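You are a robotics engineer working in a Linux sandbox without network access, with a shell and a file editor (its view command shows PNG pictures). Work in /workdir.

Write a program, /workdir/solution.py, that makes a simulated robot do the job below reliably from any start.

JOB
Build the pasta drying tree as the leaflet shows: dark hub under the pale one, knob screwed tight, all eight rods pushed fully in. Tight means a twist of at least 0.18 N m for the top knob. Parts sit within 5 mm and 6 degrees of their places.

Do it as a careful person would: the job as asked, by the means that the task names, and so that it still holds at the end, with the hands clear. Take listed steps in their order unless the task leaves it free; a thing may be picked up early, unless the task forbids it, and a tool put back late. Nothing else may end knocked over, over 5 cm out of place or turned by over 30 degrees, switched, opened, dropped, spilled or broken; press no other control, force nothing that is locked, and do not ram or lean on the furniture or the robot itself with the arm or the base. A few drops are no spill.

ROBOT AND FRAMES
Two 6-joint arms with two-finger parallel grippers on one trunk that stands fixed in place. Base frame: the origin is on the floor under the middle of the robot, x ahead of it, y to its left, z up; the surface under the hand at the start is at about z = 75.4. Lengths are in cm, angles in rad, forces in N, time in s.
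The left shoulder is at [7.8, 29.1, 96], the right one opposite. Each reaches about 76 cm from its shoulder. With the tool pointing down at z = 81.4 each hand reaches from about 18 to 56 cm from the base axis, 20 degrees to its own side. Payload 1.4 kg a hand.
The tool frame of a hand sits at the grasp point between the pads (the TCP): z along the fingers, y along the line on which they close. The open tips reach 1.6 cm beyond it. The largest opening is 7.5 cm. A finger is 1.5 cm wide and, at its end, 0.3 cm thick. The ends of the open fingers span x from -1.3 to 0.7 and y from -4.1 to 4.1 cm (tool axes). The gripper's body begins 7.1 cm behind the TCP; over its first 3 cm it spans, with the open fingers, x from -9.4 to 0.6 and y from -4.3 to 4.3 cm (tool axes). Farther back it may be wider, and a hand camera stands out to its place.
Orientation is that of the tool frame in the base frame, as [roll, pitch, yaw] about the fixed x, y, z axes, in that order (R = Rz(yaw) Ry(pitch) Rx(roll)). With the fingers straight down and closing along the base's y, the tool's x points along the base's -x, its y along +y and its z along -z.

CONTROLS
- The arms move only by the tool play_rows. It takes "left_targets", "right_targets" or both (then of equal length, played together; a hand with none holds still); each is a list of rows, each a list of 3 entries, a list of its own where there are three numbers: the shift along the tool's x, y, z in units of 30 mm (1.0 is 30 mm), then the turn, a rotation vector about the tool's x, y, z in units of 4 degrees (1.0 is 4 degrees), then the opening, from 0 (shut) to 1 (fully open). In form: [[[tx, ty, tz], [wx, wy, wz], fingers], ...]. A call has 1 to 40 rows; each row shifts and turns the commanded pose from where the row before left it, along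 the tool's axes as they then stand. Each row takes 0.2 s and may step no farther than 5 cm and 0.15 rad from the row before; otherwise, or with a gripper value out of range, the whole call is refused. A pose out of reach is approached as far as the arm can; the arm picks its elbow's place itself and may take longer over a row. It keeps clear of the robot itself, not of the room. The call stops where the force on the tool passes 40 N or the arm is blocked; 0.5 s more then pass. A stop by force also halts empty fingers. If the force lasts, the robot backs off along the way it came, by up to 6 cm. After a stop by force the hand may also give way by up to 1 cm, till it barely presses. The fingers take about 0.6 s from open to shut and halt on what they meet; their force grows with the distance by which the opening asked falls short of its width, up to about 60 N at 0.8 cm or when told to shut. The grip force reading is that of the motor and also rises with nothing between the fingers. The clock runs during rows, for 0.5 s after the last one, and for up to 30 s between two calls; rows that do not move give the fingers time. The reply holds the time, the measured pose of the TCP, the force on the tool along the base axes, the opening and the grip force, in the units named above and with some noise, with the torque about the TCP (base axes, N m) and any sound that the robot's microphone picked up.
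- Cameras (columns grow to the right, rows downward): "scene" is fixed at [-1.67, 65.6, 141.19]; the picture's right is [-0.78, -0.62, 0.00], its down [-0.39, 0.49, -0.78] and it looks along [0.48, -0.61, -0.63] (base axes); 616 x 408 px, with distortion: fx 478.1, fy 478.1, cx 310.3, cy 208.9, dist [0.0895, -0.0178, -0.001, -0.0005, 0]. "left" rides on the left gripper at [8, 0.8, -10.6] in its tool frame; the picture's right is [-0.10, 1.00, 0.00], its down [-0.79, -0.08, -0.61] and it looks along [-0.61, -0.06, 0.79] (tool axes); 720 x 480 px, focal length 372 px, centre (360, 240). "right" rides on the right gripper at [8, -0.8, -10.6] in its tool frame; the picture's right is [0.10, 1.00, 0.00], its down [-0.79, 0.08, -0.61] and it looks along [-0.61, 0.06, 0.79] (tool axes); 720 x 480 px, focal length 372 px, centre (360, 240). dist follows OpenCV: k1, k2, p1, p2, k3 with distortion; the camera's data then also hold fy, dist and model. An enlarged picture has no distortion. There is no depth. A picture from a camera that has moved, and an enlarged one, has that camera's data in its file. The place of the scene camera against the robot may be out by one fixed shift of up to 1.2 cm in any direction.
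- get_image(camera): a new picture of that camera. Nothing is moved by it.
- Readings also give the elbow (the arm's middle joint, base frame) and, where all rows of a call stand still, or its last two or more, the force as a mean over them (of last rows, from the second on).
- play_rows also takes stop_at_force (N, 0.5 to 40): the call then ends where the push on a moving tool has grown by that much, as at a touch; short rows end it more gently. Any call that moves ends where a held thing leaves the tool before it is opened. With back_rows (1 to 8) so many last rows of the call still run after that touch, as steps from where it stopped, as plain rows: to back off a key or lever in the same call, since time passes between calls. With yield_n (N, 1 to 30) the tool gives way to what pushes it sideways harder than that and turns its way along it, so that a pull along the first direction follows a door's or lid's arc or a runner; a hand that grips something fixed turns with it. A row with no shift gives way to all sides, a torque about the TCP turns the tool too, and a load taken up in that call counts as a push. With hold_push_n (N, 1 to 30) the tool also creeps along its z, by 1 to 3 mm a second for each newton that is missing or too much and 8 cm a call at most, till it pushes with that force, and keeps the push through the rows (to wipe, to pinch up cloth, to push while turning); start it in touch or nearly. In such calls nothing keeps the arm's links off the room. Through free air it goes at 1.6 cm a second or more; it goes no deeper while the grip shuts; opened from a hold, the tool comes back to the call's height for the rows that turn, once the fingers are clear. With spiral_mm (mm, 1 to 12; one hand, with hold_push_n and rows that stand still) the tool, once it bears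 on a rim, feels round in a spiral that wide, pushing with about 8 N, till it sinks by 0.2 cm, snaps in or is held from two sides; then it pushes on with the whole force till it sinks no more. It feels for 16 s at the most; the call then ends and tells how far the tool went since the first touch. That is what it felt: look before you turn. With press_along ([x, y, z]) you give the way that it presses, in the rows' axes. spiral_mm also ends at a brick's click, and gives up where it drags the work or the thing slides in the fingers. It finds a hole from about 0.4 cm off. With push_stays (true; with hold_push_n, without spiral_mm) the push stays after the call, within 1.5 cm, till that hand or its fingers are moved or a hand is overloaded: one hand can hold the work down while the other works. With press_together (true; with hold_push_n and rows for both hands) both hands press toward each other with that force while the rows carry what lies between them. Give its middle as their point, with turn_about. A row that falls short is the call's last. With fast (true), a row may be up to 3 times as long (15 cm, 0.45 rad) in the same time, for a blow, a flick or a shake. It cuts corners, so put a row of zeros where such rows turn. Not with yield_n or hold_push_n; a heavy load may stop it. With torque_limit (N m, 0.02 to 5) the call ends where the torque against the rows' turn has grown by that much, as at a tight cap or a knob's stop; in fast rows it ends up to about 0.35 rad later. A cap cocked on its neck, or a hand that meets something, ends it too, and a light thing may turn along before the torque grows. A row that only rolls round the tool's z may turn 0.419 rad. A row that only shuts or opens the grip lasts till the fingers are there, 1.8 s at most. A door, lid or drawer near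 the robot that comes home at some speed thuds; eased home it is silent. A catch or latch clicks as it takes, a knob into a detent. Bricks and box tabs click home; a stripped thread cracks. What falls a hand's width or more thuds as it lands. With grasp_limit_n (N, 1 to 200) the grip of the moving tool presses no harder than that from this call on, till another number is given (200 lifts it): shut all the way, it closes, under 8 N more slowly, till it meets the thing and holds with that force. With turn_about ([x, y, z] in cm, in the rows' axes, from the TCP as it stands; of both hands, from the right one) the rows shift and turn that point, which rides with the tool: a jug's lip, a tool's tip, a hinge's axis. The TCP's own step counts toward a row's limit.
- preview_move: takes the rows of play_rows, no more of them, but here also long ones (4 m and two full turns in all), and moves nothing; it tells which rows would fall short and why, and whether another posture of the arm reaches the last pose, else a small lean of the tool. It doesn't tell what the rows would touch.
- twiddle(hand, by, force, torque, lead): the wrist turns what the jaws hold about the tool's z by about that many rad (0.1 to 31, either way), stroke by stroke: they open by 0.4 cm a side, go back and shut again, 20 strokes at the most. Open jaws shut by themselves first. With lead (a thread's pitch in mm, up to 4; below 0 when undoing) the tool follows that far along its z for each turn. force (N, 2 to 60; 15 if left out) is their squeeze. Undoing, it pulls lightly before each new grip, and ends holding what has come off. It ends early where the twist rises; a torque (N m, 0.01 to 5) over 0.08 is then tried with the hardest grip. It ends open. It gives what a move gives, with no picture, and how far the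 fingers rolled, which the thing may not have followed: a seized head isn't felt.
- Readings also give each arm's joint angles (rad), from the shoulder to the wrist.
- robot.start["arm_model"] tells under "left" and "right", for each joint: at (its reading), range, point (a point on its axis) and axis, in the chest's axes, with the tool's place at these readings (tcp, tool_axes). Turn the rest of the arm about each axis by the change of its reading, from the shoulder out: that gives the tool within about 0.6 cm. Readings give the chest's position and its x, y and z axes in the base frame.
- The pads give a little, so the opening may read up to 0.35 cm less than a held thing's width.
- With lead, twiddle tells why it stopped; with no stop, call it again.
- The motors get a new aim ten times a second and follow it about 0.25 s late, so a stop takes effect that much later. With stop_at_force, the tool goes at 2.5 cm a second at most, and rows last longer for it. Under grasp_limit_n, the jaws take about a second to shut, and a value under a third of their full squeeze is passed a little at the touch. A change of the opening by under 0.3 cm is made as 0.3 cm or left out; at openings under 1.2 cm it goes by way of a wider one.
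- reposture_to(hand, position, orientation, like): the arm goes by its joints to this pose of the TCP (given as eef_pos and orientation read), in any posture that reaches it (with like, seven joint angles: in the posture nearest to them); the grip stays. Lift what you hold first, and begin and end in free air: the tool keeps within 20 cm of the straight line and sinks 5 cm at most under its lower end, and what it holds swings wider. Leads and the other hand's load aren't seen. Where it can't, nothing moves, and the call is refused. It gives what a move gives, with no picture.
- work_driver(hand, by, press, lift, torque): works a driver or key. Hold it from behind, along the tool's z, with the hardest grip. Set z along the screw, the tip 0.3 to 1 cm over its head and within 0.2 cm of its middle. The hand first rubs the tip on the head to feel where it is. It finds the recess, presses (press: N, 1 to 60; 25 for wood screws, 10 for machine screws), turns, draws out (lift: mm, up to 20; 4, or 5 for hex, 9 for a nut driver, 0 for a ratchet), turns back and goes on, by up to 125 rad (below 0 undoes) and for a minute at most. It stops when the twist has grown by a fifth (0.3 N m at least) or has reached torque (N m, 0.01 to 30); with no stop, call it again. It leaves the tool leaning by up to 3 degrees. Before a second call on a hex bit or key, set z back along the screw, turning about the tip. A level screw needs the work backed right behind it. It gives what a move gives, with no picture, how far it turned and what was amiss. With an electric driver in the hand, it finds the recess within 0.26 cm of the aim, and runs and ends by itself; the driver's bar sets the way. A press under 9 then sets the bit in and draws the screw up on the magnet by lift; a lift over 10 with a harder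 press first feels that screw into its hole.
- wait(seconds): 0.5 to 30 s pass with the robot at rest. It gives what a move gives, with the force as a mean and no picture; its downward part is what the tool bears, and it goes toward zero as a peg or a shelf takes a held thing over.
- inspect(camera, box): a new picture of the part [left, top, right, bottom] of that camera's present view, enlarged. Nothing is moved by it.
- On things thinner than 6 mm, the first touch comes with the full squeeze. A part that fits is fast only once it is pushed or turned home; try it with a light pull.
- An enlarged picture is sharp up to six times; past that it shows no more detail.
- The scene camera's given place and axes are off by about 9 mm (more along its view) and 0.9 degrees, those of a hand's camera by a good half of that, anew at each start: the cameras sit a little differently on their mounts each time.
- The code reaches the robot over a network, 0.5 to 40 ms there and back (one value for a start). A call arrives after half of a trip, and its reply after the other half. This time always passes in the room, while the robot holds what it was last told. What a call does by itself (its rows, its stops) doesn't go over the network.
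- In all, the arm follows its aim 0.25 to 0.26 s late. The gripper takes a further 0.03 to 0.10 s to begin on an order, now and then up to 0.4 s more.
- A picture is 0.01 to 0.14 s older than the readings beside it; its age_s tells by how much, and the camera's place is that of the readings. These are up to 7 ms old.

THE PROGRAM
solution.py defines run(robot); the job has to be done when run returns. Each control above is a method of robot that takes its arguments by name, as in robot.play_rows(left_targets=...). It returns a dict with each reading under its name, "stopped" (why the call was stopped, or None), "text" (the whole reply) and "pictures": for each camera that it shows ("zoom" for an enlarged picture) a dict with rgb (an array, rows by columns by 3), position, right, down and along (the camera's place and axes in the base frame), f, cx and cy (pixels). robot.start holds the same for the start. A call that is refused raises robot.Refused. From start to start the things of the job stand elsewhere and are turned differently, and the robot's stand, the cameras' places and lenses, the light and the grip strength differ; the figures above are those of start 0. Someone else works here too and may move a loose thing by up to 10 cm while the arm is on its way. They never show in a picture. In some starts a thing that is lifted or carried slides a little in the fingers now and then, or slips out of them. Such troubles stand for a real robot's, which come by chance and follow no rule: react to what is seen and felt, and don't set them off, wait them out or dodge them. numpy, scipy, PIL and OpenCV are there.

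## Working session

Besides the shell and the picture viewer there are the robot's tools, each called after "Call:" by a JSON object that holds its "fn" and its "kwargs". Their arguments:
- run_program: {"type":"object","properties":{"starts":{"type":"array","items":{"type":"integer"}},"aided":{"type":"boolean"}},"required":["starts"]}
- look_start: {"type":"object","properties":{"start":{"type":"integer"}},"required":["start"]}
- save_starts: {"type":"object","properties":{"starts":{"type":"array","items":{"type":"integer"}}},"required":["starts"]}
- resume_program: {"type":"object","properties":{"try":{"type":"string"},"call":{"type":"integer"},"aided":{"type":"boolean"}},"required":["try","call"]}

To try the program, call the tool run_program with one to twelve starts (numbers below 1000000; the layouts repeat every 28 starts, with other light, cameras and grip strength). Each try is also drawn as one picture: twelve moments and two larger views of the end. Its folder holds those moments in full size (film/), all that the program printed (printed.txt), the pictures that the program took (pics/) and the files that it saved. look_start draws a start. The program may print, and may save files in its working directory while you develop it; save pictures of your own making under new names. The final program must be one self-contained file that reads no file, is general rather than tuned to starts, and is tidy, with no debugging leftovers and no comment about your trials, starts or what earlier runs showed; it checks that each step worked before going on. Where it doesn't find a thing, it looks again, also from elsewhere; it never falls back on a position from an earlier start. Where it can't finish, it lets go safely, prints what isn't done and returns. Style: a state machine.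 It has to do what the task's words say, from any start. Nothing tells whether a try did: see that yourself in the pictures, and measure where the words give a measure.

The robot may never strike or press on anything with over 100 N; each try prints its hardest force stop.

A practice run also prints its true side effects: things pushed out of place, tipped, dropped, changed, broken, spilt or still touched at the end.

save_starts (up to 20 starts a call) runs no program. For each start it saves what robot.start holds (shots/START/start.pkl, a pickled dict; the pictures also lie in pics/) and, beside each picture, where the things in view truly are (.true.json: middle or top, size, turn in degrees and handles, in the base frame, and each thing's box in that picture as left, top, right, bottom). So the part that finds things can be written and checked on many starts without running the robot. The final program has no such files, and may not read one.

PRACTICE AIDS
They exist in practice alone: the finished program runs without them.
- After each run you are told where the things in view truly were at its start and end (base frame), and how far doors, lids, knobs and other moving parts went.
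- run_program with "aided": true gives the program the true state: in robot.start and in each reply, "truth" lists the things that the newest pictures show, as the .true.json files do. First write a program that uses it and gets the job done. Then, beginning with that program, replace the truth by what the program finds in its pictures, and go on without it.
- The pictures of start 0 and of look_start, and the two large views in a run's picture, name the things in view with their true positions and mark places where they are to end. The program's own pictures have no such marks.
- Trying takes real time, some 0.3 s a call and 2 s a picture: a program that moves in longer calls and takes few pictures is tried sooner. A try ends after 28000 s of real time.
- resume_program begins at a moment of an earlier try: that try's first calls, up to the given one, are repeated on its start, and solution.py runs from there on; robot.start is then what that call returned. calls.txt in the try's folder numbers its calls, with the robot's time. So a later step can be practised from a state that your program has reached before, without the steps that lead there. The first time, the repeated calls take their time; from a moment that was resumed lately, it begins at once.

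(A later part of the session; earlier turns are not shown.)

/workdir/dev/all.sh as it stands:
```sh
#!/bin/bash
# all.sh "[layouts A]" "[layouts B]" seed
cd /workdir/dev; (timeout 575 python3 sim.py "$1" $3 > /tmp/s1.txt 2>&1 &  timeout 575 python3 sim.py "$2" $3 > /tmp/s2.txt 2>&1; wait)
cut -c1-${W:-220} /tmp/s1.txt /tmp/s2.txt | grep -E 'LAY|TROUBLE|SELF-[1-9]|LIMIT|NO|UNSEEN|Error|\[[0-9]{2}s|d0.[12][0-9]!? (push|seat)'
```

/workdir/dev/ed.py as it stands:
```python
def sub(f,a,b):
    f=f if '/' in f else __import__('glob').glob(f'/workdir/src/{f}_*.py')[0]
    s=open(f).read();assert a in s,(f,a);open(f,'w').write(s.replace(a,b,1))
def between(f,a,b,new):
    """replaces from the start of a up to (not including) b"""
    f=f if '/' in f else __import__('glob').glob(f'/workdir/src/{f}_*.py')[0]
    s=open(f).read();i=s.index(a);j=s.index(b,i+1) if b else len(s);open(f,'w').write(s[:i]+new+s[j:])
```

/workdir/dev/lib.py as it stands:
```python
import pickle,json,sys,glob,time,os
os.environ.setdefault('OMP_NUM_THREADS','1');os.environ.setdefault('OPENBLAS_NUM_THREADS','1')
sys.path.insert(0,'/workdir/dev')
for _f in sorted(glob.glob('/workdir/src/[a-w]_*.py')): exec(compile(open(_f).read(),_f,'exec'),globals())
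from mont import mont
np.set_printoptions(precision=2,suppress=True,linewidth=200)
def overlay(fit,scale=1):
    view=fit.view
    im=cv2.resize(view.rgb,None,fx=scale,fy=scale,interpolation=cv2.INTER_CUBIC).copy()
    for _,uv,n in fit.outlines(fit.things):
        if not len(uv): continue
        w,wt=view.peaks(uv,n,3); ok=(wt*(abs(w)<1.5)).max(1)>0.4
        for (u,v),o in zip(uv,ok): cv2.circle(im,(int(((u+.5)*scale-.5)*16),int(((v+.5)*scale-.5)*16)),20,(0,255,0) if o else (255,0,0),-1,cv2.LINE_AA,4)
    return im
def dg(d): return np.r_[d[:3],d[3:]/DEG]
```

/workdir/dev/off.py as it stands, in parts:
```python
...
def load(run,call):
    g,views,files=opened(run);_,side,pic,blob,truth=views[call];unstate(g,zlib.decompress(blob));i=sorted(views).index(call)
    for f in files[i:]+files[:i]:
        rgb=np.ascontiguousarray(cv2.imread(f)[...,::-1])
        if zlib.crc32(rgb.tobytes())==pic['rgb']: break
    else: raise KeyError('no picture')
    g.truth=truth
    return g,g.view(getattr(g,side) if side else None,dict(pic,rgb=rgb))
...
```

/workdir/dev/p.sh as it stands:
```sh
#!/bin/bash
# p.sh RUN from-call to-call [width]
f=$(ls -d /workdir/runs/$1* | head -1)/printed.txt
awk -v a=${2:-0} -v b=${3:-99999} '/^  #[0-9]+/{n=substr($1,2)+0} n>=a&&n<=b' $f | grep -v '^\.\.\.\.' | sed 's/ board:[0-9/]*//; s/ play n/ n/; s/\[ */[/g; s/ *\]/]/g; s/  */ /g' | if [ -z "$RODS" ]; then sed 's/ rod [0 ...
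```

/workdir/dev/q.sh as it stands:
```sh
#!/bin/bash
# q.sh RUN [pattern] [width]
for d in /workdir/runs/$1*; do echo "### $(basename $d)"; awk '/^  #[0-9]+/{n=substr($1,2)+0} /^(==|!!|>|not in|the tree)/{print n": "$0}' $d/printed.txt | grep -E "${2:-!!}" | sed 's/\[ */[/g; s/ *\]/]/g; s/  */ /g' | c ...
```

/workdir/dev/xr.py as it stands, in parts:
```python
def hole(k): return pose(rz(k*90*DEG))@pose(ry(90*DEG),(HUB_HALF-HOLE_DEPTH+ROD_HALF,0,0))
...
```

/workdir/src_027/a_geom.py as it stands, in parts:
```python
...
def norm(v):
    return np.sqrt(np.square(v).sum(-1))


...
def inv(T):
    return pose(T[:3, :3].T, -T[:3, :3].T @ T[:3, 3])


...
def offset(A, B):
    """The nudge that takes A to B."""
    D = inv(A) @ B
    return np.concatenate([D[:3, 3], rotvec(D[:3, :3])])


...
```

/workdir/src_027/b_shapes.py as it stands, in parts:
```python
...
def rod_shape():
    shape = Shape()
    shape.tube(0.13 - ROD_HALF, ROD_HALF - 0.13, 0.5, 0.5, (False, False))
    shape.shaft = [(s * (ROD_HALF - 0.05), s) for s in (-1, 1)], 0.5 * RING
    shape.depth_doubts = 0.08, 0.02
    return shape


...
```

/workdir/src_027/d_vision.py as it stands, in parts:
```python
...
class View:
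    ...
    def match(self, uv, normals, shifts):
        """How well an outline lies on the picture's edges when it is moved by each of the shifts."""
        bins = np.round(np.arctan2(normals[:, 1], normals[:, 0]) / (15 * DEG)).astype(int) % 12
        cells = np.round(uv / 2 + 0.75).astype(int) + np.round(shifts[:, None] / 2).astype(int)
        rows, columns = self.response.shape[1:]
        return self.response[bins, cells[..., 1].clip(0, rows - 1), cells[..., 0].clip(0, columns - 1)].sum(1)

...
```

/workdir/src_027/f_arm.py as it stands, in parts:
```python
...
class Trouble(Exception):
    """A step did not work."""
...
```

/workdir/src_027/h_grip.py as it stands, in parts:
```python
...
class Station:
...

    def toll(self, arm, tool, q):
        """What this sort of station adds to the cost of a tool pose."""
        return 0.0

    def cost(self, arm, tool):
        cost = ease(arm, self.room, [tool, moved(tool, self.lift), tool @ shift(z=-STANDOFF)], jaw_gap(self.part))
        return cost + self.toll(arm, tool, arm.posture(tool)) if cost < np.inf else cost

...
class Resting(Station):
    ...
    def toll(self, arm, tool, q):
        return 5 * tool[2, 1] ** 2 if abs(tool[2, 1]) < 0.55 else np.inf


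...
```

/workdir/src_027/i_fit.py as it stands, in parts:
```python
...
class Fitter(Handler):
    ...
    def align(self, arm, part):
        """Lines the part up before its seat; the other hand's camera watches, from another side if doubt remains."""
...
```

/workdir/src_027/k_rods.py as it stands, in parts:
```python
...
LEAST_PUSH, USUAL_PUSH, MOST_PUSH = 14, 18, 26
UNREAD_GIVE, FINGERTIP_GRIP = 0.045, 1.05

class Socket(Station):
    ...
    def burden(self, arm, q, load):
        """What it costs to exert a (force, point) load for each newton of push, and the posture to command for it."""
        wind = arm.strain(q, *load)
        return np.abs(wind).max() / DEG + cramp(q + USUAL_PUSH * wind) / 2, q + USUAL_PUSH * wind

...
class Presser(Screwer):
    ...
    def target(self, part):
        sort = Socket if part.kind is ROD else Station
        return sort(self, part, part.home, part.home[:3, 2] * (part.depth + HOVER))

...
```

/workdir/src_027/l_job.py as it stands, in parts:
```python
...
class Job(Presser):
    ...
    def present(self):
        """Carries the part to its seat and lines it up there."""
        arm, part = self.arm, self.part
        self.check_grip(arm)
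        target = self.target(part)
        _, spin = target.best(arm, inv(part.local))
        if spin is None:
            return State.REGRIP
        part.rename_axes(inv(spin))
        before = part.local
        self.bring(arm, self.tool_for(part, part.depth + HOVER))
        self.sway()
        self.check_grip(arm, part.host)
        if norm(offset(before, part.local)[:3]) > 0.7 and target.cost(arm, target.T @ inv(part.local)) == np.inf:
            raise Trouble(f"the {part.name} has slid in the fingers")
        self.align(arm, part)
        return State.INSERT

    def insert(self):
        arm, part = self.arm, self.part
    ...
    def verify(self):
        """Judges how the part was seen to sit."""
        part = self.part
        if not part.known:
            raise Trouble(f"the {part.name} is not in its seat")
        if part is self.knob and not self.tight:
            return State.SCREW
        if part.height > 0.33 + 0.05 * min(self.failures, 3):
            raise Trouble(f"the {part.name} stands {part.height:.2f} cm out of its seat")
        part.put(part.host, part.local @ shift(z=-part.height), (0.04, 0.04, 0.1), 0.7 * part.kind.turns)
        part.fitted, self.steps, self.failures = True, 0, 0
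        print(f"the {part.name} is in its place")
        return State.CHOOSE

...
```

View /workdir/runs/027_start112/film.png

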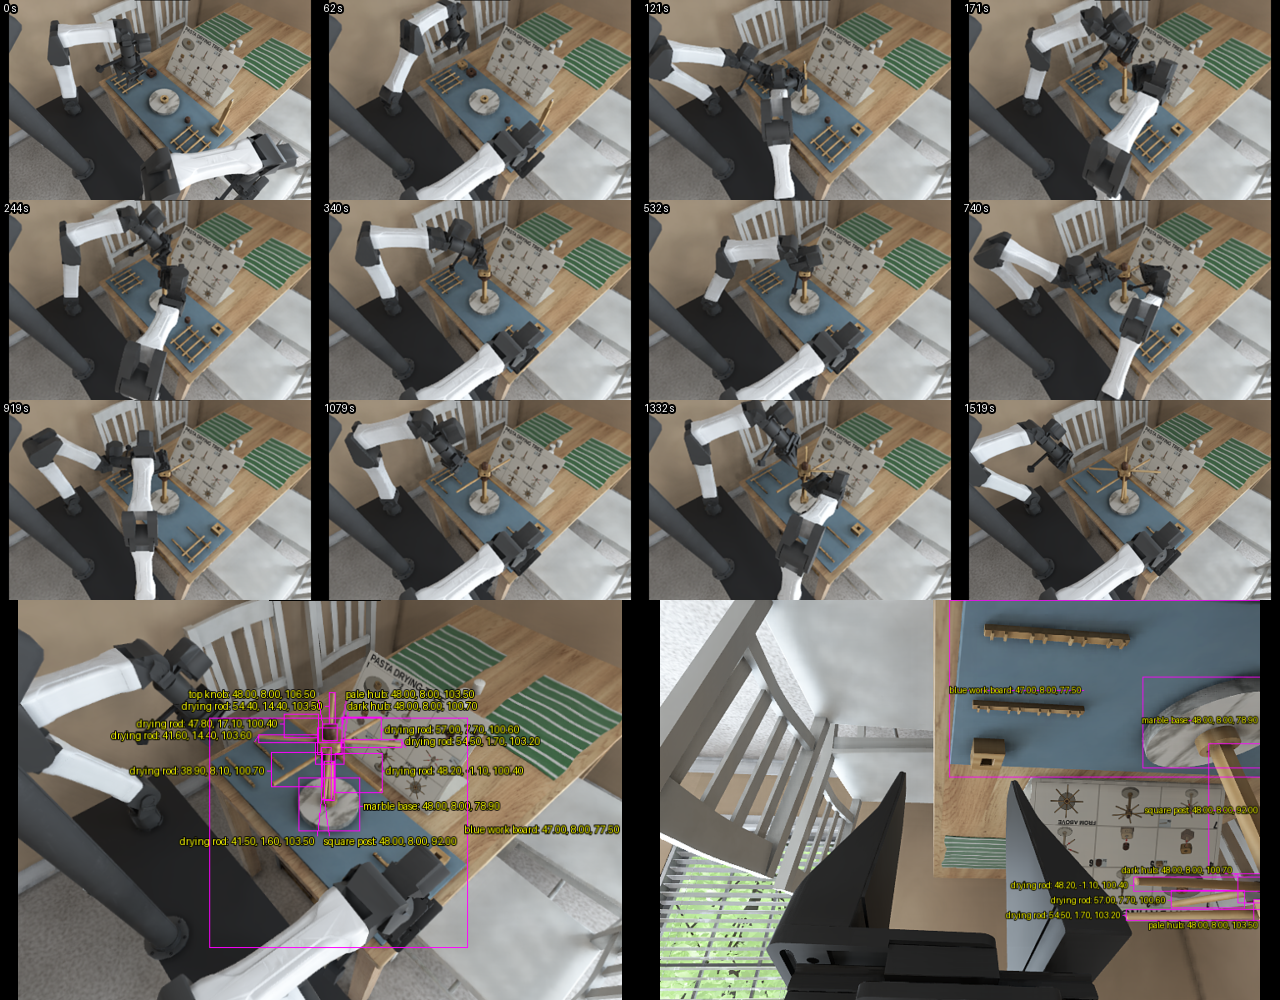

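```bash
cd /workdir; dev/q.sh 027_start112 "squeeze|seen_in_seat rod" 200
```

```text
### 027_start112
383: > squeeze left -0.00 T:dark[47.6,7.7,100.7]y-91t1 rod[56.7,7.4,100.9]y-2t91 base[48.0,8.0,78.9]y-90t0
392: > seen_in_seat rod 5 True h -0.17+-0.20 T:dark[48.0,8.0,100.7]y-90t0 rod[57.1,7.7,100.6]y-2t90 base[48.0,8.0,78.9]y-90t0
441: > squeeze left -0.10 T:dark[48.6,8.3,100.7]y-90t2 rod[48.4,-0.8,100.8]y89t74 base[48.0,8.0,78.9]y-90t0
450: > seen_in_seat rod 6 True h -0.05+-0.16 T:dark[48.0,8.0,100.7]y-90t0 rod[47.9,-1.1,100.6]y89t75 base[48.0,8.0,78.9]y-90t0
500: > squeeze left -0.23 T:dark[48.2,7.5,100.7]y-91t1 rod[48.3,16.6,100.9]y-90t75 base[48.0,8.0,78.9]y-90t0
509: > seen_in_seat rod 1 True h 0.15+-0.08 T:dark[48.0,8.0,100.7]y-90t0 rod[48.0,17.0,100.6]y-90t76 base[48.0,8.0,78.9]y-90t0
553: > squeeze left -0.12 T:dark[48.5,7.4,100.7]y-90t2 rod[39.5,7.5,101.0]y-1t59 base[48.0,8.0,78.9]y-90t0
562: > seen_in_seat rod 2 True h 0.15+-0.07 T:dark[48.0,8.0,100.7]y-90t0 rod[38.9,8.1,100.7]y-1t60 base[48.0,8.0,78.9]y-90t0
611: > squeeze left -0.23 T:pale[47.8,8.1,103.5]y-135t0 rod[54.1,1.6,103.6]y-46t75 base[48.0,8.0,78.9]y-90t0
620: > seen_in_seat rod 7 True h 0.04+-0.17 T:pale[48.0,8.0,103.5]y-135t0 rod[54.4,1.5,103.3]y-46t74 base[48.0,8.0,78.9]y-90t0
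667: > squeeze left 0.16 T:rod[53.9,13.9,103.8]y45t60 pale[47.5,7.4,103.5]y-135t2 base[48.0,8.0,78.9]y-90t0
676: > seen_in_seat rod 3 True h 0.11+-0.18 T:rod[54.4,14.4,103.5]y45t60 pale[48.0,8.0,103.5]y-135t0 base[48.0,8.0,78.9]y-90t0
719: > squeeze left -0.02 T:pale[48.5,8.5,103.5]y-135t2 rod[42.1,2.2,103.9]y45t60 base[48.0,8.0,78.9]y-90t0
728: > seen_in_seat rod 8 True h 0.08+-0.08 T:pale[48.0,7.9,103.5]y-135t0 rod[41.5,1.6,103.5]y45t60 base[48.0,8.0,78.9]y-90t0
770: > squeeze left -0.03 T:rod[42.0,13.9,103.8]y-45t30 pale[48.4,7.5,103.5]y-135t2 base[48.0,8.0,78.9]y-90t0
779: > seen_in_seat rod 4 True h 0.12+-0.09 T:rod[41.6,14.4,103.6]y-45t30 pale[48.0,8.0,103.5]y-135t0 base[48.0,8.0,78.9]y-90t0
```

```bash
cd /workdir/dev; cat > t43.py <<'E'
# history of seated rods relative to the dark hub
import pickle,glob,sys,re,numpy as np
for run in sys.argv[1:]:
    d=glob.glob(f'/workdir/runs/{run}*')[0];V=[]
    with open(d+'/views.pkl','rb') as f:
        while True:
            try: v=pickle.load(f);V.append((v[0],v[4]))
            except EOFError: break
    st={}
    for l in open(d+'/printed.txt'):
        m=re.match(r'== (\w+) (.*?) call (\d+)',l)
        if m: st[int(m[3])]=m[1][:4]+' '+m[2]
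    H={}
    for c,T in V:
        hub=[t for t in T or [] if 'dark hub' in t['name']]
        if not hub or hub[0]['centre'][2]<99: continue
        o=np.array(hub[0]['centre'])
        for t in T:
            if 'rod' in t['name']:
                p=np.array(t['centre'])-o;r=np.hypot(*p[:2])
                if 8.7<r<9.35 and -1<p[2]<4:
                    k=int(round(np.degrees(np.arctan2(p[1],p[0]))/45))%8*45
                    side=p[1]*np.cos(np.radians(k))-p[0]*np.sin(np.radians(k))
                    H.setdefault(k,[]).append((c,r,side,p[2]-2.8*(k%90>0),hub[0]['tilt']))
    print('##',run)
    for k,h in H.items():
        out=[];last=None
        for c,r,s,z,tilt in h:
            if tilt>0: continue
            if last is None or abs(s-last[0])>0.17 or abs(z-last[1])>0.15:
                out.append(f"{c}[{st[max(x for x in st if x<c)]}] r{r:.2f} s{s:.1f} z{z:.1f}");last=(s,z)
        print(k,' | '.join(out))
E
python3 t43.py 027_start112 027_start119 027_start121 027_start129
```

```text
## 027_start112
0 392[INSE rod 5] r9.10 s-0.3 z-0.1
270 450[INSE rod 6] r9.10 s-0.1 z-0.1 | 620[INSE rod 7] r9.10 s0.1 z-0.2
90 509[INSE rod 1] r9.00 s0.0 z-0.1 | 676[INSE rod 3] r9.00 s0.2 z-0.3
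180 562[INSE rod 2] r9.10 s-0.1 z0.0
315 620[INSE rod 7] r9.12 s-0.1 z-0.2 | 728[INSE rod 8] r9.12 s0.2 z-0.3
45 676[INSE rod 3] r9.05 s0.0 z-0.0
225 728[INSE rod 8] r9.05 s-0.1 z-0.0
135 779[INSE rod 4] r9.05 s-0.0 z0.1
## 027_start119
0 415[INSE rod 5] r9.10 s-0.3 z0.0 | 448[INSE rod 6] r9.00 s-0.1 z0.0 | 479[PRES rod 1] r9.10 s-0.3 z0.0 | 611[INSE rod 2] r9.10 s-0.1 z0.0 | 718[INSE rod 7] r9.10 s-0.3 z-0.1
270 448[INSE rod 6] r9.30 s-0.1 z0.0 | 608[INSE rod 2] r9.10 s-0.2 z-0.2
90 536[INSE rod 1] r9.00 s0.0 z0.0
180 608[INSE rod 2] r9.30 s-0.2 z0.1 | 635[INSE rod 2] r9.10 s-0.1 z-0.3
45 691[INSE rod 3] r9.05 s0.0 z0.1
315 742[INSE rod 7] r9.12 s-0.2 z-0.1 | 845[INSE rod 8] r8.98 s0.1 z-0.1
135 794[INSE rod 4] r8.98 s-0.1 z0.2
225 845[INSE rod 8] r8.98 s-0.1 z0.1
## 027_start121
0 389[INSE rod 5] r9.10 s-0.1 z0.0
270 443[INSE rod 6] r9.10 s-0.1 z0.0
90 555[INSE rod 2] r9.00 s0.0 z-0.1 | 721[PRES rod 4] r9.00 s0.2 z-0.3
180 555[INSE rod 2] r9.10 s-0.1 z-0.3
315 586[INSE rod 7] r9.33 s0.0 z-0.0 | 613[INSE rod 7] r9.05 s0.0 z-0.3
45 664[INSE rod 3] r9.05 s0.0 z-0.0
225 714[INSE rod 8] r8.98 s-0.1 z-0.0
135 766[INSE rod 4] r9.12 s-0.1 z0.1
## 027_start129
0 414[INSE rod 5] r9.10 s-0.2 z0.0
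90 476[INSE rod 1] r9.10 s0.0 z-0.2 | 528[INSE rod 6] r9.10 s0.2 z-0.3 | 793[INSE rod 8] r9.20 s0.0 z-0.3
270 528[INSE rod 6] r9.10 s0.0 z-0.1 | 744[INSE rod 4] r9.10 s0.2 z-0.3
180 580[INSE rod 2] r9.10 s-0.1 z0.0
45 639[INSE rod 3] r9.05 s0.0 z-0.0
315 692[INSE rod 7] r9.05 s-0.1 z-0.0
135 744[INSE rod 4] r9.05 s-0.0 z0.1
225 793[INSE rod 8] r9.05 s0.0 z-0.0
```

```bash
cd /workdir/dev; sed -e 's/>0.17 or abs(z-last\[1\])>0.15/>0.07 or abs(z-last[1])>0.07/' -e 's/\[{st\[max(x for x in st if x<c)\]}\] r{r:.2f}//' t43.py > t44.py; python3 t44.py 027_start112 027_start121 027_start129 | cut -c1-420; python3 - <<'E'
import pickle
f=open('/workdir/runs/027_start112/views.pkl','rb')
while True:
    try: v=pickle.load(f)
    except EOFError: break
print([t for t in v[4] if 'rod' in t['name']][:3])
E
```

```text
## 027_start112
0 392 s-0.3 z-0.1 | 457 s-0.2 z-0.1 | 509 s-0.3 z-0.1 | 728 s-0.2 z-0.1 | 779 s-0.3 z-0.1
270 450 s-0.1 z-0.1 | 516 s0.0 z-0.1 | 620 s0.1 z-0.2 | 676 s0.2 z-0.3
90 509 s0.0 z-0.1 | 627 s0.1 z-0.1 | 676 s0.2 z-0.3
180 562 s-0.1 z0.0 | 620 s0.0 z0.0 | 683 s-0.1 z0.0
315 620 s-0.1 z-0.2 | 676 s0.1 z-0.3 | 728 s0.2 z-0.3 | 735 s0.3 z-0.3 | 779 s0.1 z-0.3
45 676 s0.0 z-0.0
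225 728 s-0.1 z-0.0 | 779 s-0.1 z-0.0
135 779 s-0.0 z0.1
## 027_start121
0 389 s-0.1 z0.0 | 443 s-0.2 z0.0 | 450 s-0.1 z0.0 | 589 s0.0 z0.0 | 613 s-0.1 z0.0 | 721 s-0.2 z0.0 | 766 s-0.1 z0.0
270 443 s-0.1 z0.0 | 555 s0.0 z0.0 | 586 s-0.1 z0.0 | 589 s0.0 z0.0 | 613 s-0.1 z0.0 | 664 s0.0 z0.0 | 714 s0.0 z-0.1 | 766 s-0.1 z-0.1
90 555 s0.0 z-0.1 | 586 s0.1 z-0.1 | 613 s0.0 z-0.1 | 714 s0.1 z-0.2 | 721 s0.2 z-0.3
180 555 s-0.1 z-0.3 | 589 s-0.2 z-0.3 | 613 s-0.1 z-0.3 | 671 s0.0 z-0.3 | 714 s-0.2 z-0.3 | 721 s-0.1 z-0.3 | 766 s0.0 z-0.3
315 586 s0.0 z-0.0 | 613 s0.0 z-0.3 | 620 s-0.1 z-0.3 | 664 s0.0 z-0.3 | 721 s-0.1 z-0.3 | 766 s0.0 z-0.3
45 664 s0.0 z-0.0 | 714 s0.1 z-0.0 | 721 s0.0 z-0.0
225 714 s-0.1 z-0.0 | 721 s0.0 z-0.0
135 766 s-0.1 z0.1
## 027_start129
0 414 s-0.2 z0.0 | 448 s-0.3 z0.0 | 452 s-0.1 z0.0 | 476 s-0.2 z0.0 | 793 s-0.1 z0.0
90 476 s0.0 z-0.2 | 528 s0.2 z-0.3 | 580 s0.1 z-0.3 | 646 s0.2 z-0.3 | 744 s0.1 z-0.3 | 793 s0.0 z-0.3
270 528 s0.0 z-0.1 | 744 s0.2 z-0.3
180 580 s-0.1 z0.0 | 587 s-0.2 z0.0 | 639 s-0.1 z0.0
45 639 s0.0 z-0.0 | 793 s0.1 z-0.0
315 692 s-0.1 z-0.0 | 793 s-0.1 z-0.0
135 744 s-0.0 z0.1 | 793 s-0.0 z-0.0
225 793 s0.0 z-0.0
[{'name': 'drying rod', 'centre': [47.8, 17.1, 100.4], 'size': [16.0, 1.0, 1.0], 'yaw': -89.0, 'tilt': 90, 'foot_top_z': [99.6, 101.2]}, {'name': 'drying rod', 'centre': [38.9, 8.1, 100.7], 'size': [16.0, 1.0, 1.0], 'yaw': -1.0, 'tilt': 61, 'foot_top_z': [100.0, 101.4]}, {'name': 'drying rod', 'centre': [54.4, 14.4, 103.5], 'size': [16.0, 1.0, 1.0], 'yaw': 45.0, 'tilt': 60, 'foot_top_z': [102.8, 104.1]}]
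```

```bash
cd /workdir/dev; cat > t45.py <<'E'
# final deviation of each rod from its place against its roll
import pickle,glob,sys,numpy as np,collections
R=[]
for d in sorted(x for a in sys.argv[1:] for x in glob.glob(f'/workdir/runs/{a}*')):
    V=[]
    with open(d+'/views.pkl','rb') as f:
        while True:
            try: v=pickle.load(f);V.append((v[0],v[4]))
            except EOFError: break
    H={}
    for c,T in V:
        hub=[t for t in T or [] if 'dark hub' in t['name']]
        if not hub or hub[0]['centre'][2]<99 or hub[0]['tilt']>0: continue
        o=np.array(hub[0]['centre'])
        for t in T:
            if 'rod' in t['name']:
                p=np.array(t['centre'])-o;r=np.hypot(*p[:2])
                if 8.7<r<9.22 and -1<p[2]<4:
                    k=int(round(np.degrees(np.arctan2(p[1],p[0]))/45))%8*45
                    H.setdefault(k,[]).append((t['tilt'],p[1]*np.cos(np.radians(k))-p[0]*np.sin(np.radians(k)),p[2]-2.8*(k%90>0),r-9))
    for k,h in H.items(): R.append((*h[0],*h[-1]))
R=np.array(R);print(len(R))
for t in sorted(set((R[:,0]/5).round()*5)):
    m=(R[:,0]/5).round()*5==t;print(int(t),m.sum(),'end tilts',sorted(collections.Counter(R[m,4].astype(int).tolist()).items()),'z',np.percentile(R[m,6],[0,25,50,75,100]).round(1),'s',np.percentile(R[m,5],[0,50,100]).round(1),'dev max',np.linalg.norm(R[m,5:],axis=1).max().round(2))
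print(np.percentile(np.linalg.norm(R[:,5:],axis=1),[50,75,90,97,100]).round(2))
E
python3 t45.py 025 026 027
```

```text
240
15 4 end tilts [(14, 3), (15, 1)] z [-0.  -0.   0.   0.1  0.1] s [-0.2 -0.1  0. ] dev max 0.24
30 17 end tilts [(29, 1), (30, 11), (31, 5)] z [-0.3 -0.  -0.   0.1  0.1] s [-0.1 -0.1  0. ] dev max 0.34
45 25 end tilts [(44, 1), (45, 19), (46, 5)] z [-0.1 -0.  -0.  -0.   0.1] s [-0.1 -0.   0. ] dev max 0.15
60 97 end tilts [(59, 12), (60, 68), (61, 16), (62, 1)] z [-0.3 -0.  -0.   0.   0.1] s [-0.3 -0.1  0.1] dev max 0.37
65 1 end tilts [(65, 1)] z [0. 0. 0. 0. 0.] s [-0.2 -0.2 -0.2] dev max 0.22
75 79 end tilts [(60, 12), (72, 1), (74, 5), (75, 28), (76, 22), (88, 1), (90, 10)] z [-0.3 -0.3 -0.1 -0.1  0. ] s [-0.4 -0.1  0.3] dev max 0.51
90 17 end tilts [(89, 3), (90, 12), (91, 2)] z [-0.3 -0.1 -0.1 -0.1  0. ] s [-0.3 -0.1  0.2] dev max 0.37
[0.14 0.22 0.33 0.37 0.51]
```

```bash
cd /workdir/dev; ./p.sh 027_start120 388 404 250; ./q.sh 027_start120 "^[0-9]+: (==|!!)" 90 | sed -n '22,40p'; ./p.sh 027_start119 139 146 250; ./p.sh 027_start124 350 356 250;  for d in ../runs/027*; do grep -B8 'stroke (.*True' $d/printed.txt | grep -oE 'M\[[^]]*\]' | awk '{gsub(/[]M[]/," ");printf "%s ",$3}'; echo; done
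```

```text
 #388 t762.2 L n18 p[31.77 18.94 78.45] F[-0.4 0.7 -0.3] M[-0.01 0.02 0.] g2.89 0 
 #389 t763.2 L n1 p[31.73 19.05 78.43] F[-0.4 -0.5 0.] M[0.05 -0.02 -0.04] g0.86 52 {'grasp_limit_n': 200} 
> take rod 1 left z[0.2 0.01 -0.98]
 #390 t764.3 L n3 p[31.82 18.99 80.44] F[-0.2 -0.1 -1.2] M[0.05 -0.08 -0.03] g0.86 52 
== PRESENT rod 1 call 390 t764 wall 1692
 #391 look left f372 hand[0. 0.07 0.02 -0.18 -0.05 -0.1] base:69/81 | rod 1[-0.08 -0.13 -0.22 -0.02 0.17 -0.01]
 #392 t770.3 L n21 p[38.59 11.3 100.78] F[0.6 -0.4 3.9] M[0.01 0.12 -0.05] g0.86 52 
 #393 look left f372 hand[0.03 -0.05 -0. -0.06 0.05 0.2] base:101/108 post:46/47 dark hub:9/14 | rod 1[0.22 -0.72 -0.36 -3.22 -1. 0.02] dark hub[0.13 -0.1 0.14 -0.05 0.26 -0.41]
!! TROUBLE PRESENT the rod 1 has slid in the fingers
PRESENT: the rod 1 has slid in the fingers
== RECOVER rod 1 call 393 t770 wall 1706 T:post[38.0,-2.0,92.0]y-90t0 dark[38.0,-2.0,100.7]y0t0 rod[38.1,11.4,100.7]y-90t75 pale[38.0,-2.0,103.5]y-135t0 rod[47.0,-2.2,100.8]y-1t60 knob[38.0,-2.0,106.5]y-48t0 base[38.0,-2.0,78.9]y-90t0
 #394 t772.5 L wait n0 p[38.55 11.3 100.78] F[0.1 0.6 0.3] M[0. 0.02 -0.03] g0.86 52 {'seconds': 1.0} 
 #394 t772.5 R wait n0 p[41.9 -19.29 115.63] F[0.4 -0.5 2.] M[-0.04 0.02 -0.01] g2.87 0 {'seconds': 1.0} 
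 #395 t773.2 L repo n0 p[38.56 11.32 100.78] F[0.1 -0.2 -0.3] M[-0.01 -0.02 -0.01] g0.86 52 
 #396 t774.0 R repo n0 p[41.91 -19.29 115.63] F[-0.7 0.5 -1.7] M[-0.06 -0.01 -0.02] g2.87 0 
 #397 t778.1 R n17 p[27.34 -31.33 101.49] F[2.6 -0.4 3.8] M[0.01 0.13 0.12] g2.87 0 
 #398 look left f532 hand[-0.01 0. -0.02 -0.02 -0.06 0.02] base:131/138 post:62/64 dark hub:11/14 | base[0.04 -0.01 -0.01 -0. 0.02 0.23]
== PRESENT rod 1 call 398 t778 wall 1719
 #399 look left f372 hand[-0.01 0. -0. -0. 0. 0.01] base:102/108 post:45/47 dark hub:11/17 | rod 1[0.05 -0.15 -0.01 -1.29 -0.42 0.04]
== REGRIP rod 1 call 399 t778 wall 1723
 #400 t797.7 L n19 p[31.59 19.14 81.65] F[-1. 0.1 0.2] M[0.02 -0.02 -0.06] g0.86 52 
 #401 look left f372 hand[-0.07 0.01 -0.01 -0.06 -0.21 -0.05] base:75/83 | rod 1[-0.85 0.02 -0.21 -0.27 -4.11 0.13]
 #402 t802.0 L n16 p[31.84 19.24 79.18] F[0.1 0.9 0.7] M[0. -0.01 0.] g0.86 52 
 #403 t803.1 L n3 p[31.66 19.19 78.57] F[1.1 0. 0.1] M[0. 0.04 0.] g0.86 52 
 #404 t803.8 L n1 p[31.63 19.19 78.59] F[-0.2 0.1 -0.8] M[0.03 -0.07 -0.05] g0.86 52 
338: == PRESENT rod 5 call 338 t674 wall 1469
346: == INSERT rod 5 call 346 t687 wall 1497
384: == LOCATE rod 1 call 384 t744 wall 1663
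384: == GRASP rod 1 call 384 t744 wall 1663
390: == PRESENT rod 1 call 390 t764 wall 1692
393: !! TROUBLE PRESENT the rod 1 has slid in the fingers
393: == RECOVER rod 1 call 393 t770 wall 1706 T:post[38.0,-2.0,92.0]y-90t0 dark[38.0,-2.0,
398: == PRESENT rod 1 call 398 t778 wall 1719
399: == REGRIP rod 1 call 399 t778 wall 1723
406: == LOCATE rod 1 call 406 t806 wall 1780
406: == GRASP rod 1 call 406 t806 wall 1780
412: == PRESENT rod 1 call 412 t820 wall 1803
420: == INSERT rod 1 call 420 t834 wall 1833
461: == LOCATE rod 6 call 461 t887 wall 1993
461: == GRASP rod 6 call 461 t887 wall 1993
467: == PRESENT rod 6 call 467 t902 wall 2015
475: == INSERT rod 6 call 475 t917 wall 2046
511: == LOCATE rod 2 call 511 t978 wall 2215
511: == GRASP rod 2 call 511 t978 wall 2215
 #139 t283.9 R n3 p[60.4 -19.15 80.45] F[-6.1 0.2 -0.3] M[0.04 -0.07 -0.02] g3.08 56 
== PRESENT knob call 139 t284 wall 651
 #140 look right f372 hand[0.03 -0.04 -0.02 0.09 0.04 0.03] base:65/75 post:58/62 knob:23/24 | knob[0.04 -0.04 0.16 -2.56 2.28 -0.]
 #141 t287.2 L n11 p[26.06 31.31 100.85] F[-3.2 -0.2 -5.4] M[0. -0.09 -0.06] g7.5 0 
 #142 t291.8 R n20 p[47.17 7.99 111.24] F[-5. -5.4 -5.2] M[0.12 -0.06 -0.03] g3.08 56 
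 #143 look right f372 hand[0.06 0.01 0.07 -0.01 0.11 -0.03] post:9/12 pale hub:62/68 knob:50/67 | knob[-0.28 -0.29 -1.49 -0.6 1.14 -0.01] post[0.03 0.03 0.1 0.1 -0.03 -0.12]
!! TROUBLE PRESENT the knob has slid in the fingers
PRESENT: the knob has slid in the fingers
== RECOVER knob call 143 t292 wall 670 T:post[48.0,8.0,92.0]y-90t0 dark[48.0,8.0,100.7]y-90t0 pale[48.0,8.0,103.5]y-136t0 knob[48.0,7.9,110.8]y-15t1 base[48.0,8.0,78.9]y-90t0
 #144 t293.8 L wait n0 p[26.02 31.42 100.86] F[-0.7 -1. -1.3] M[0.01 -0.06 0.01] g7.5 0 {'seconds': 1.0} 
 #144 t293.8 R wait n0 p[47.16 8.01 111.16] F[-2.3 -2.2 -1.1] M[0.02 -0.04 -0.03] g3.08 56 {'seconds': 1.0} 
 #145 t294.5 R repo n0 p[47.15 7.96 111.21] F[0.8 0.9 0.5] M[0. 0. -0.01] g3.08 56 
 #146 t295.2 L repo n0 p[26.02 31.41 100.86] F[0. 0.1 0.3] M[-0.01 0. 0.] g7.5 0 
 #350 t679.5 L n1 p[38.85 29.96 78.65] F[-1.7 -0.3 0.] M[0.05 0. 0.01] g0.86 56 {'grasp_limit_n': 200} 
> take rod 1 left z[0.31 0. -0.95]
 #351 t680.6 L n3 p[38.7 29.95 80.62] F[0.5 0. -3.6] M[0.01 -0.11 0.01] g0.86 56 
== PRESENT rod 1 call 351 t681 wall 1525
 #352 look left f372 hand[-0. 0.02 0.01 -0.03 -0. -0.11] base:71/76 post:4/4 | rod 1[-0.1 -0.02 -0.04 -0.08 -0.54 -0.]
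 #353 t685.2 L n15 p[60.17 9.46 100.62] F[9. 0.6 2.1] M[0.05 0.04 0.02] g0.86 56 
 #354 look left f372 hand[0.08 0.11 0.06 -0.11 0.18 -0.31] | rod 1[0.3 -0.57 0.43 -1.05 -0.37 -0.02] dark hub(NO)[0.05 0.02 0.06 -0.02 -0.37 -0.01]
!! TROUBLE PRESENT the rod 1 has slid in the fingers
PRESENT: the rod 1 has slid in the fingers
== RECOVER rod 1 call 354 t685 wall 1536 T:post[48.0,8.0,92.0]y-90t0 dark[48.0,7.9,100.7]y-90t0 rod[61.8,8.1,100.2]y0t60 pale[48.0,7.9,103.5]y-135t0 knob[48.0,8.0,106.5]y131t0 base[48.0,8.0,78.9]y-90t0
 #355 t687.1 L wait n0 p[60.07 9.47 100.72] F[-2.7 0.4 -1.5] M[0.04 -0.01 0.06] g0.86 56 {'seconds': 1.0} 
 #355 t687.1 R wait n0 p[27.01 -30.58 101.15] F[-0.5 -0.5 0.1] M[-0.01 -0.02 0.] g3.73 0 {'seconds': 1.0} 
 #356 t687.8 L repo n0 p[60.08 9.48 100.72] F[5.1 0.6 1.3] M[-0.02 0.07 -0.03] g0.86 56 
-0.04 -0.01 0. 0.39 0.43 0.12 0.04 
0.01 -0.02 -0.02 0.28 0.49 0.33 0.14 -0.03 
0.06 0.1 0.09 0.21 0.37 0.54 0.16 0.02 
-0.02 -0.02 -0.02 0.36 0.43 0.05 0.03 
-0.03 0.01 0.04 0.32 0.49 0.21 0.02 
-0.06 -0.08 0.02 0.32 0.43 0.17 0. 
-0.02 0.02 -0.02 0.39 0.43 0.14 0.06 
0.11 0.06 0.11 0.12 0.31 0.38 0.18 -0.04 
-0.09 0.02 0.02 0.28 0.45 0.46 0.19 0.06 
0.2 0.29 0.44 0.28 0.31 0.41 0.18 0.01 
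0.02 0.06 0.1 0.27 0.4 0.35 0.1 0.02 
-0.06 0.01 0.01 0.35 0.45 0.05 0.04 
```

```bash
cd /workdir/dev; python3 - <<'E'
from ed import *
sub('l','''        if norm(offset(before, part.local)[:3]) > 0.7 and target.cost(arm, target.T @ inv(part.local)) == np.inf:
            raise Trouble(f"the {part.name} has slid in the fingers")
        self.align(arm, part)
''','''        self.align(arm, part)
        if norm(offset(before, part.local)[:3]) > 0.7 and target.cost(arm, target.T @ inv(part.local)) == np.inf:
            raise Trouble(f"the {part.name} has slid in the fingers")
''')
sub('l','part.height > 0.33 + 0.05 * min(self.failures, 3)','part.height > 0.4 + 0.025 * min(self.failures, 3)')
sub('b','shape.depth_doubts = 0.08, 0.02','shape.depth_doubts = 0.08, 0.03')
sub('k','''    def toll(self, arm, tool, q):
        return self.burden(arm, q, self.push)[0] + self.braces[arm][0][0] if self.braces[arm] else np.inf
''','''    def toll(self, arm, tool, q):
        """The burden of both arms, and a price for a rod whose facets would stand askew to those of the hole."""
        askew = math.sin(ROD_FACETS / 2 * math.asin(np.clip(tool[2, 1], -1, 1))) ** 2
        return self.burden(arm, q, self.push)[0] + self.braces[arm][0][0] + askew if self.braces[arm] else np.inf
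''')
sub('k','''UNREAD_GIVE, FINGERTIP_GRIP = 0.045, 1.05''','''UNREAD_GIVE, FINGERTIP_GRIP, ROD_FACETS = 0.045, 1.05, 12''')
E
grep -n "push" sim.py | head; cd ..; W=260 dev/all.sh "[0,4,15,16,24]" "[5,11,26,21,19]" 3 >/dev/null 2>&1; cat /tmp/s1.txt /tmp/s2.txt | grep -E 'LAYOUT|rod' | sed -E 's/ d0\.[0-9]+!?//g; s/ seat1.*//' | cut -c1-150
```

```text
68:        arm.slide(s.tool_for(rod,0));s.loaded=True;s.say(f'push {arm.side[0]} {desc(arm.T)} z{apply(inv(rod.local),(0,0,0))[2]:.0f} hold {desc(s.other(arm).T)}')
 rod 1     0 take l az0t18r0 push l az-70t62r-80 z-3 hold az24t82r0
 rod 2    90 take l az0t6r0 push l az-6t90r90 z0 hold az72t82r0
 rod 5   -90 take r az-0t42r0 push r az42t90r-90 z0 hold az-54t91r0
 rod 6   180 take r az-0t42r0 push r az44t68r69 z0 hold az-42t73r0
 rod 3    45 take l az-0t12r0 push l az-31t61r-83 z-0 hold az66t82r0
 rod 7   -45 take r az0t6r0 push r az38t60r87 z-0 hold az-60t73r0 seat2 0.11 [6s]
 rod 4   135 take l az-0t48r0 push l az-69t54r-38 z-1 hold az60t91r0
 rod 8  -135 take r az0t48r0 push r az83t71r67 z-1 hold az-54t55r0
LAYOUT 0 [48.0, 8.0] FINISH  troubles 0 clock 1105 pics 138 cpu 50
 rod 1     0 take l az0t12r0 push l az-76t61r-83 z-0 hold az18t91r0
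 rod 2    90 take l az0t12r0 push l az-12t90r90 z0 hold az66t91r0
 rod 5   -90 take r az-0t6r0 push r az6t90r-90 z0 hold az-72t73r0
 rod 6   180 take r az0t24r0 push r az63t63r77 z0 hold az-54t64r0 SELF-0.9
 rod 3    45 take l az145t0r145 push l az-45t60r-90 z0 hold az54t91r0
 rod 7   -45 take r az-180t6r180 push r az52t60r93 z3 hold az-48t91r0
 rod 4   135 take l az0t24r0 push l az-108t63r-77 z-1 hold az90t55r0
 rod 8  -135 take r az0t24r0 push r az94t38r56 z0 hold az-84t64r0
LAYOUT 4 [38.0, -2.0] FINISH  troubles 0 clock 1117 pics 133 cpu 54
 rod 1     0 take l az-0t24r0 push l az-62t63r-76 z-3 hold az42t73r0
 rod 2    90 take l az-27t0r-27 push l az0t60r-90 z1 hold az72t91r0
 rod 5   -90 take r az-0t24r0 push r az27t63r-77 z0 hold az-66t55r0
 rod 6   180 take l az0t36r0 push l az-50t66r-71 z0 hold az48t82r0 SELF-0.9 SELF-1.0 SELF-0.9 SELF-1.2 SELF-1.3 SELF-0.9 SELF-1.0
 rod 3    45 take l az-0t6r0 push l az-33t31r-80 z-0 hold az54t91r0
 rod 7   -45 take r az-32t0r-32 push r az45t60r90 z-0 hold az-48t91r0 seat2 0.08 [7s]
 rod 4   135 take l az0t42r0 push l az-45t42r0 z0 hold az66t91r0
 rod 8  -135 take r az-0t24r0 push r az108t63r77 z0 hold az-36t55r0
LAYOUT 15 [43.0, 13.0] FINISH  troubles 0 clock 1100 pics 142 cpu 57
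 rod 1     0 take l az0t24r0 push l az-63t63r-77 z-4 hold az42t91r0 seat2 0.19 [4s]
 rod 2    90 take l az0t42r0 push l az-42t90r90 z0 hold az66t91r0
 rod 5   -90 take r az-0t42r0 push r az42t90r-90 z0 hold az-54t73r0
 rod 6   180 take r az-0t42r0 push r az44t68r69 z0 hold az-48t73r0 SELF-0.9
 rod 3    45 take l az0t18r0 push l az-24t62r-80 z-0 hold az66t82r0
 rod 7   -45 take r az-180t6r180 push r az52t60r93 z0 hold az-60t91r0 seat2 0.09 [7s]
 rod 4   135 take l az-0t42r0 push l az-74t50r-41 z0 hold az24t91r0 SELF-1.2 SELF-1.1 SELF-1.0 SELF-1.3 SELF-1.1 SELF-1.2 SELF-1.1 SELF-0.9 SELF-1.2 S
 rod 8  -135 take r az-0t42r0 push r az89t68r69 z0 hold az-18t64r0
LAYOUT 16 [53.0, 8.0] FINISH  troubles 0 clock 1160 pics 149 cpu 55
 rod 1     0 take l az0t30r0 push l az-60t90r-90 z-3 hold az12t91r0 seat2 0.17 [4s]
 rod 2    90 take l az0t42r0 push l az-42t90r90 z0 hold az66t91r0
 rod 5   -90 take r az-0t42r0 push r az42t90r-90 z0 hold az-60t82r0
 rod 6   180 take r az-0t42r0 push r az44t68r69 z0 hold az-42t73r0
 rod 3    45 take l az0t18r0 push l az-24t62r-80 z-0 hold az72t82r0
 rod 7   -45 take r az-0t18r0 push r az24t62r80 z-0 hold az-66t82r0
 rod 4   135 take l az-0t48r0 push l az-83t70r-67 z-1 hold az60t82r0 SELF-0.9 SELF-1.0 SELF-1.1 SELF-1.0
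 rod 8  -135 take r az0t48r0 push r az83t70r67 z-1 hold az-60t73r0
LAYOUT 24 (58, 3) FINISH  troubles 0 clock 1171 pics 145 cpu 44
 rod 1     0 take l az0t24r0 push l az-66t90r-90 z-0 hold az12t91r0
 rod 2    90 take l az-158t0r-158 push l az0t90r-90 z0 hold az60t91r0
 rod 5   -90 take r az-0t6r0 push r az6t90r-90 z0 hold az-72t82r0
 rod 6   180 take r az-0t24r0 push r az63t63r77 z0 hold az-60t55r0
 rod 3    45 take l az7t0r7 push l az-45t60r-90 z0 hold az54t82r0 seat2 0.10 [6s]
 rod 7   -45 take r az-0t6r0 push r az38t60r86 z-0 hold az-60t91r0
 rod 4   135 take l az0t42r0 push l az-89t68r-69 z0 hold az18t64r0
 rod 8  -135 take r az0t42r0 push r az74t50r41 z0 hold az-60t91r0
LAYOUT 5 [43.0, -7.0] FINISH  troubles 0 clock 1127 pics 144 cpu 54
 rod 1     0 take l az0t12r0 push l az-76t61r-83 z-0 hold az18t82r0
 rod 2    90 take l az-0t24r0 push l az-27t63r77 z0 hold az72t46r0
 rod 5   -90 take r az-180t12r-180 push r az14t60r97 z0 hold az-72t91r0
 rod 6   180 take r az0t24r0 push r az63t63r77 z0 hold az-54t64r0
 rod 3    45 take l az134t0r134 push l az-45t60r-90 z-0 hold az54t91r0 seat2 0.09 [6s]
 rod 7   -45 take r az-48t0r-48 push r az45t60r90 z0 hold az-36t91r0
 rod 4   135 take l az-0t24r0 push l az-108t63r-77 z0 hold az78t55r0
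 rod 8  -135 take r az0t24r0 push r az46t24r1 z-1 hold az-78t91r0
LAYOUT 11 [38.0, -7.0] FINISH  troubles 0 clock 1102 pics 138 cpu 51
 rod 1     0 take l az-0t6r0 push l az-83t61r-86 z-0 hold az18t91r0
 rod 2    90 take l az180t12r180 push l az-14t61r-97 z0 hold az72t91r0
 rod 5   -90 take r az-0t30r0 push r az49t41r-49 z0 hold az-72t91r0
 rod 6   180 take r az-0t30r0 push r az56t64r74 z0 hold az-48t64r0
 rod 3    45 take l az-24t0r-24 push l az-45t60r-90 z0 hold az36t91r0
 rod 7   -45 take r az180t6r180 push r az52t60r93 z0 hold az-66t91r0
 rod 4   135 take l az180t6r-180 LAY[ 31.  -18.5] take r az152t0r152 SELF-1.0 SELF-1.7 SELF-1.6 SELF-0.9 push r az45t60r-90 z3 hold az-72t82r0 SELF-1.
 rod 8  -135 take r az0t30r0 push r az102t65r74 z0 hold az-24t64r0
LAYOUT 26 [38.0, 3.0] FINISH  troubles 0 clock 1146 pics 153 cpu 103
 rod 1     0 take l az-0t18r0 push l az-69t62r-79 z-3 hold az24t82r0
 rod 2    90 take l az-31t0r-31 push l az0t60r-90 z0 hold az72t82r0
 rod 5   -90 take r az0t42r0 push r az42t90r-90 z0 hold az-36t55r0
 rod 6   180 take r az-0t36r0 push r az54t90r90 z0 hold az-30t82r0
 rod 3    45 take l az-40t0r-40 push l az-45t60r-90 z0 hold az54t91r0
 rod 7   -45 take r az81t0r81 push r az45t60r90 z1 hold az-48t91r0 seat2 0.19 [7s]
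 rod 4   135 take l az-0t48r0 push l az-69t55r-38 z-1 hold az60t91r0 SELF-1.0 SELF-0.9
 rod 8  -135 take r az-0t42r0 push r az89t68r69 z0 hold az-18t64r0
LAYOUT 21 [48.0, 13.0] FINISH  troubles 0 clock 1103 pics 140 cpu 53
 rod 1     0 take l az0t12r0 push l az-76t61r-83 z-1 hold az12t91r0
 rod 2    90 take l az37t0r37 push l az0t90r-90 z0 hold az66t91r0
 rod 5   -90 take r az-0t6r0 push r az6t90r-90 z0 hold az-72t82r0
 rod 6   180 take r az-0t30r0 push r az57t64r74 z0 hold az-48t64r0
 rod 3    45 take l az-127t0r-127 push l az-45t60r-90 z0 hold az54t91r0
 rod 7   -45 take r az-48t0r-48 push r az45t60r90 z-0 hold az-60t91r0
 rod 4   135 take l az-0t48r0 push l az-83t70r-67 z-1 hold az42t64r0
 rod 8  -135 take r az-0t48r0 push r az69t55r38 z-1 hold az-60t91r0
LAYOUT 19 [43.0, -2.0] FINISH  troubles 0 clock 1101 pics 133 cpu 55
```

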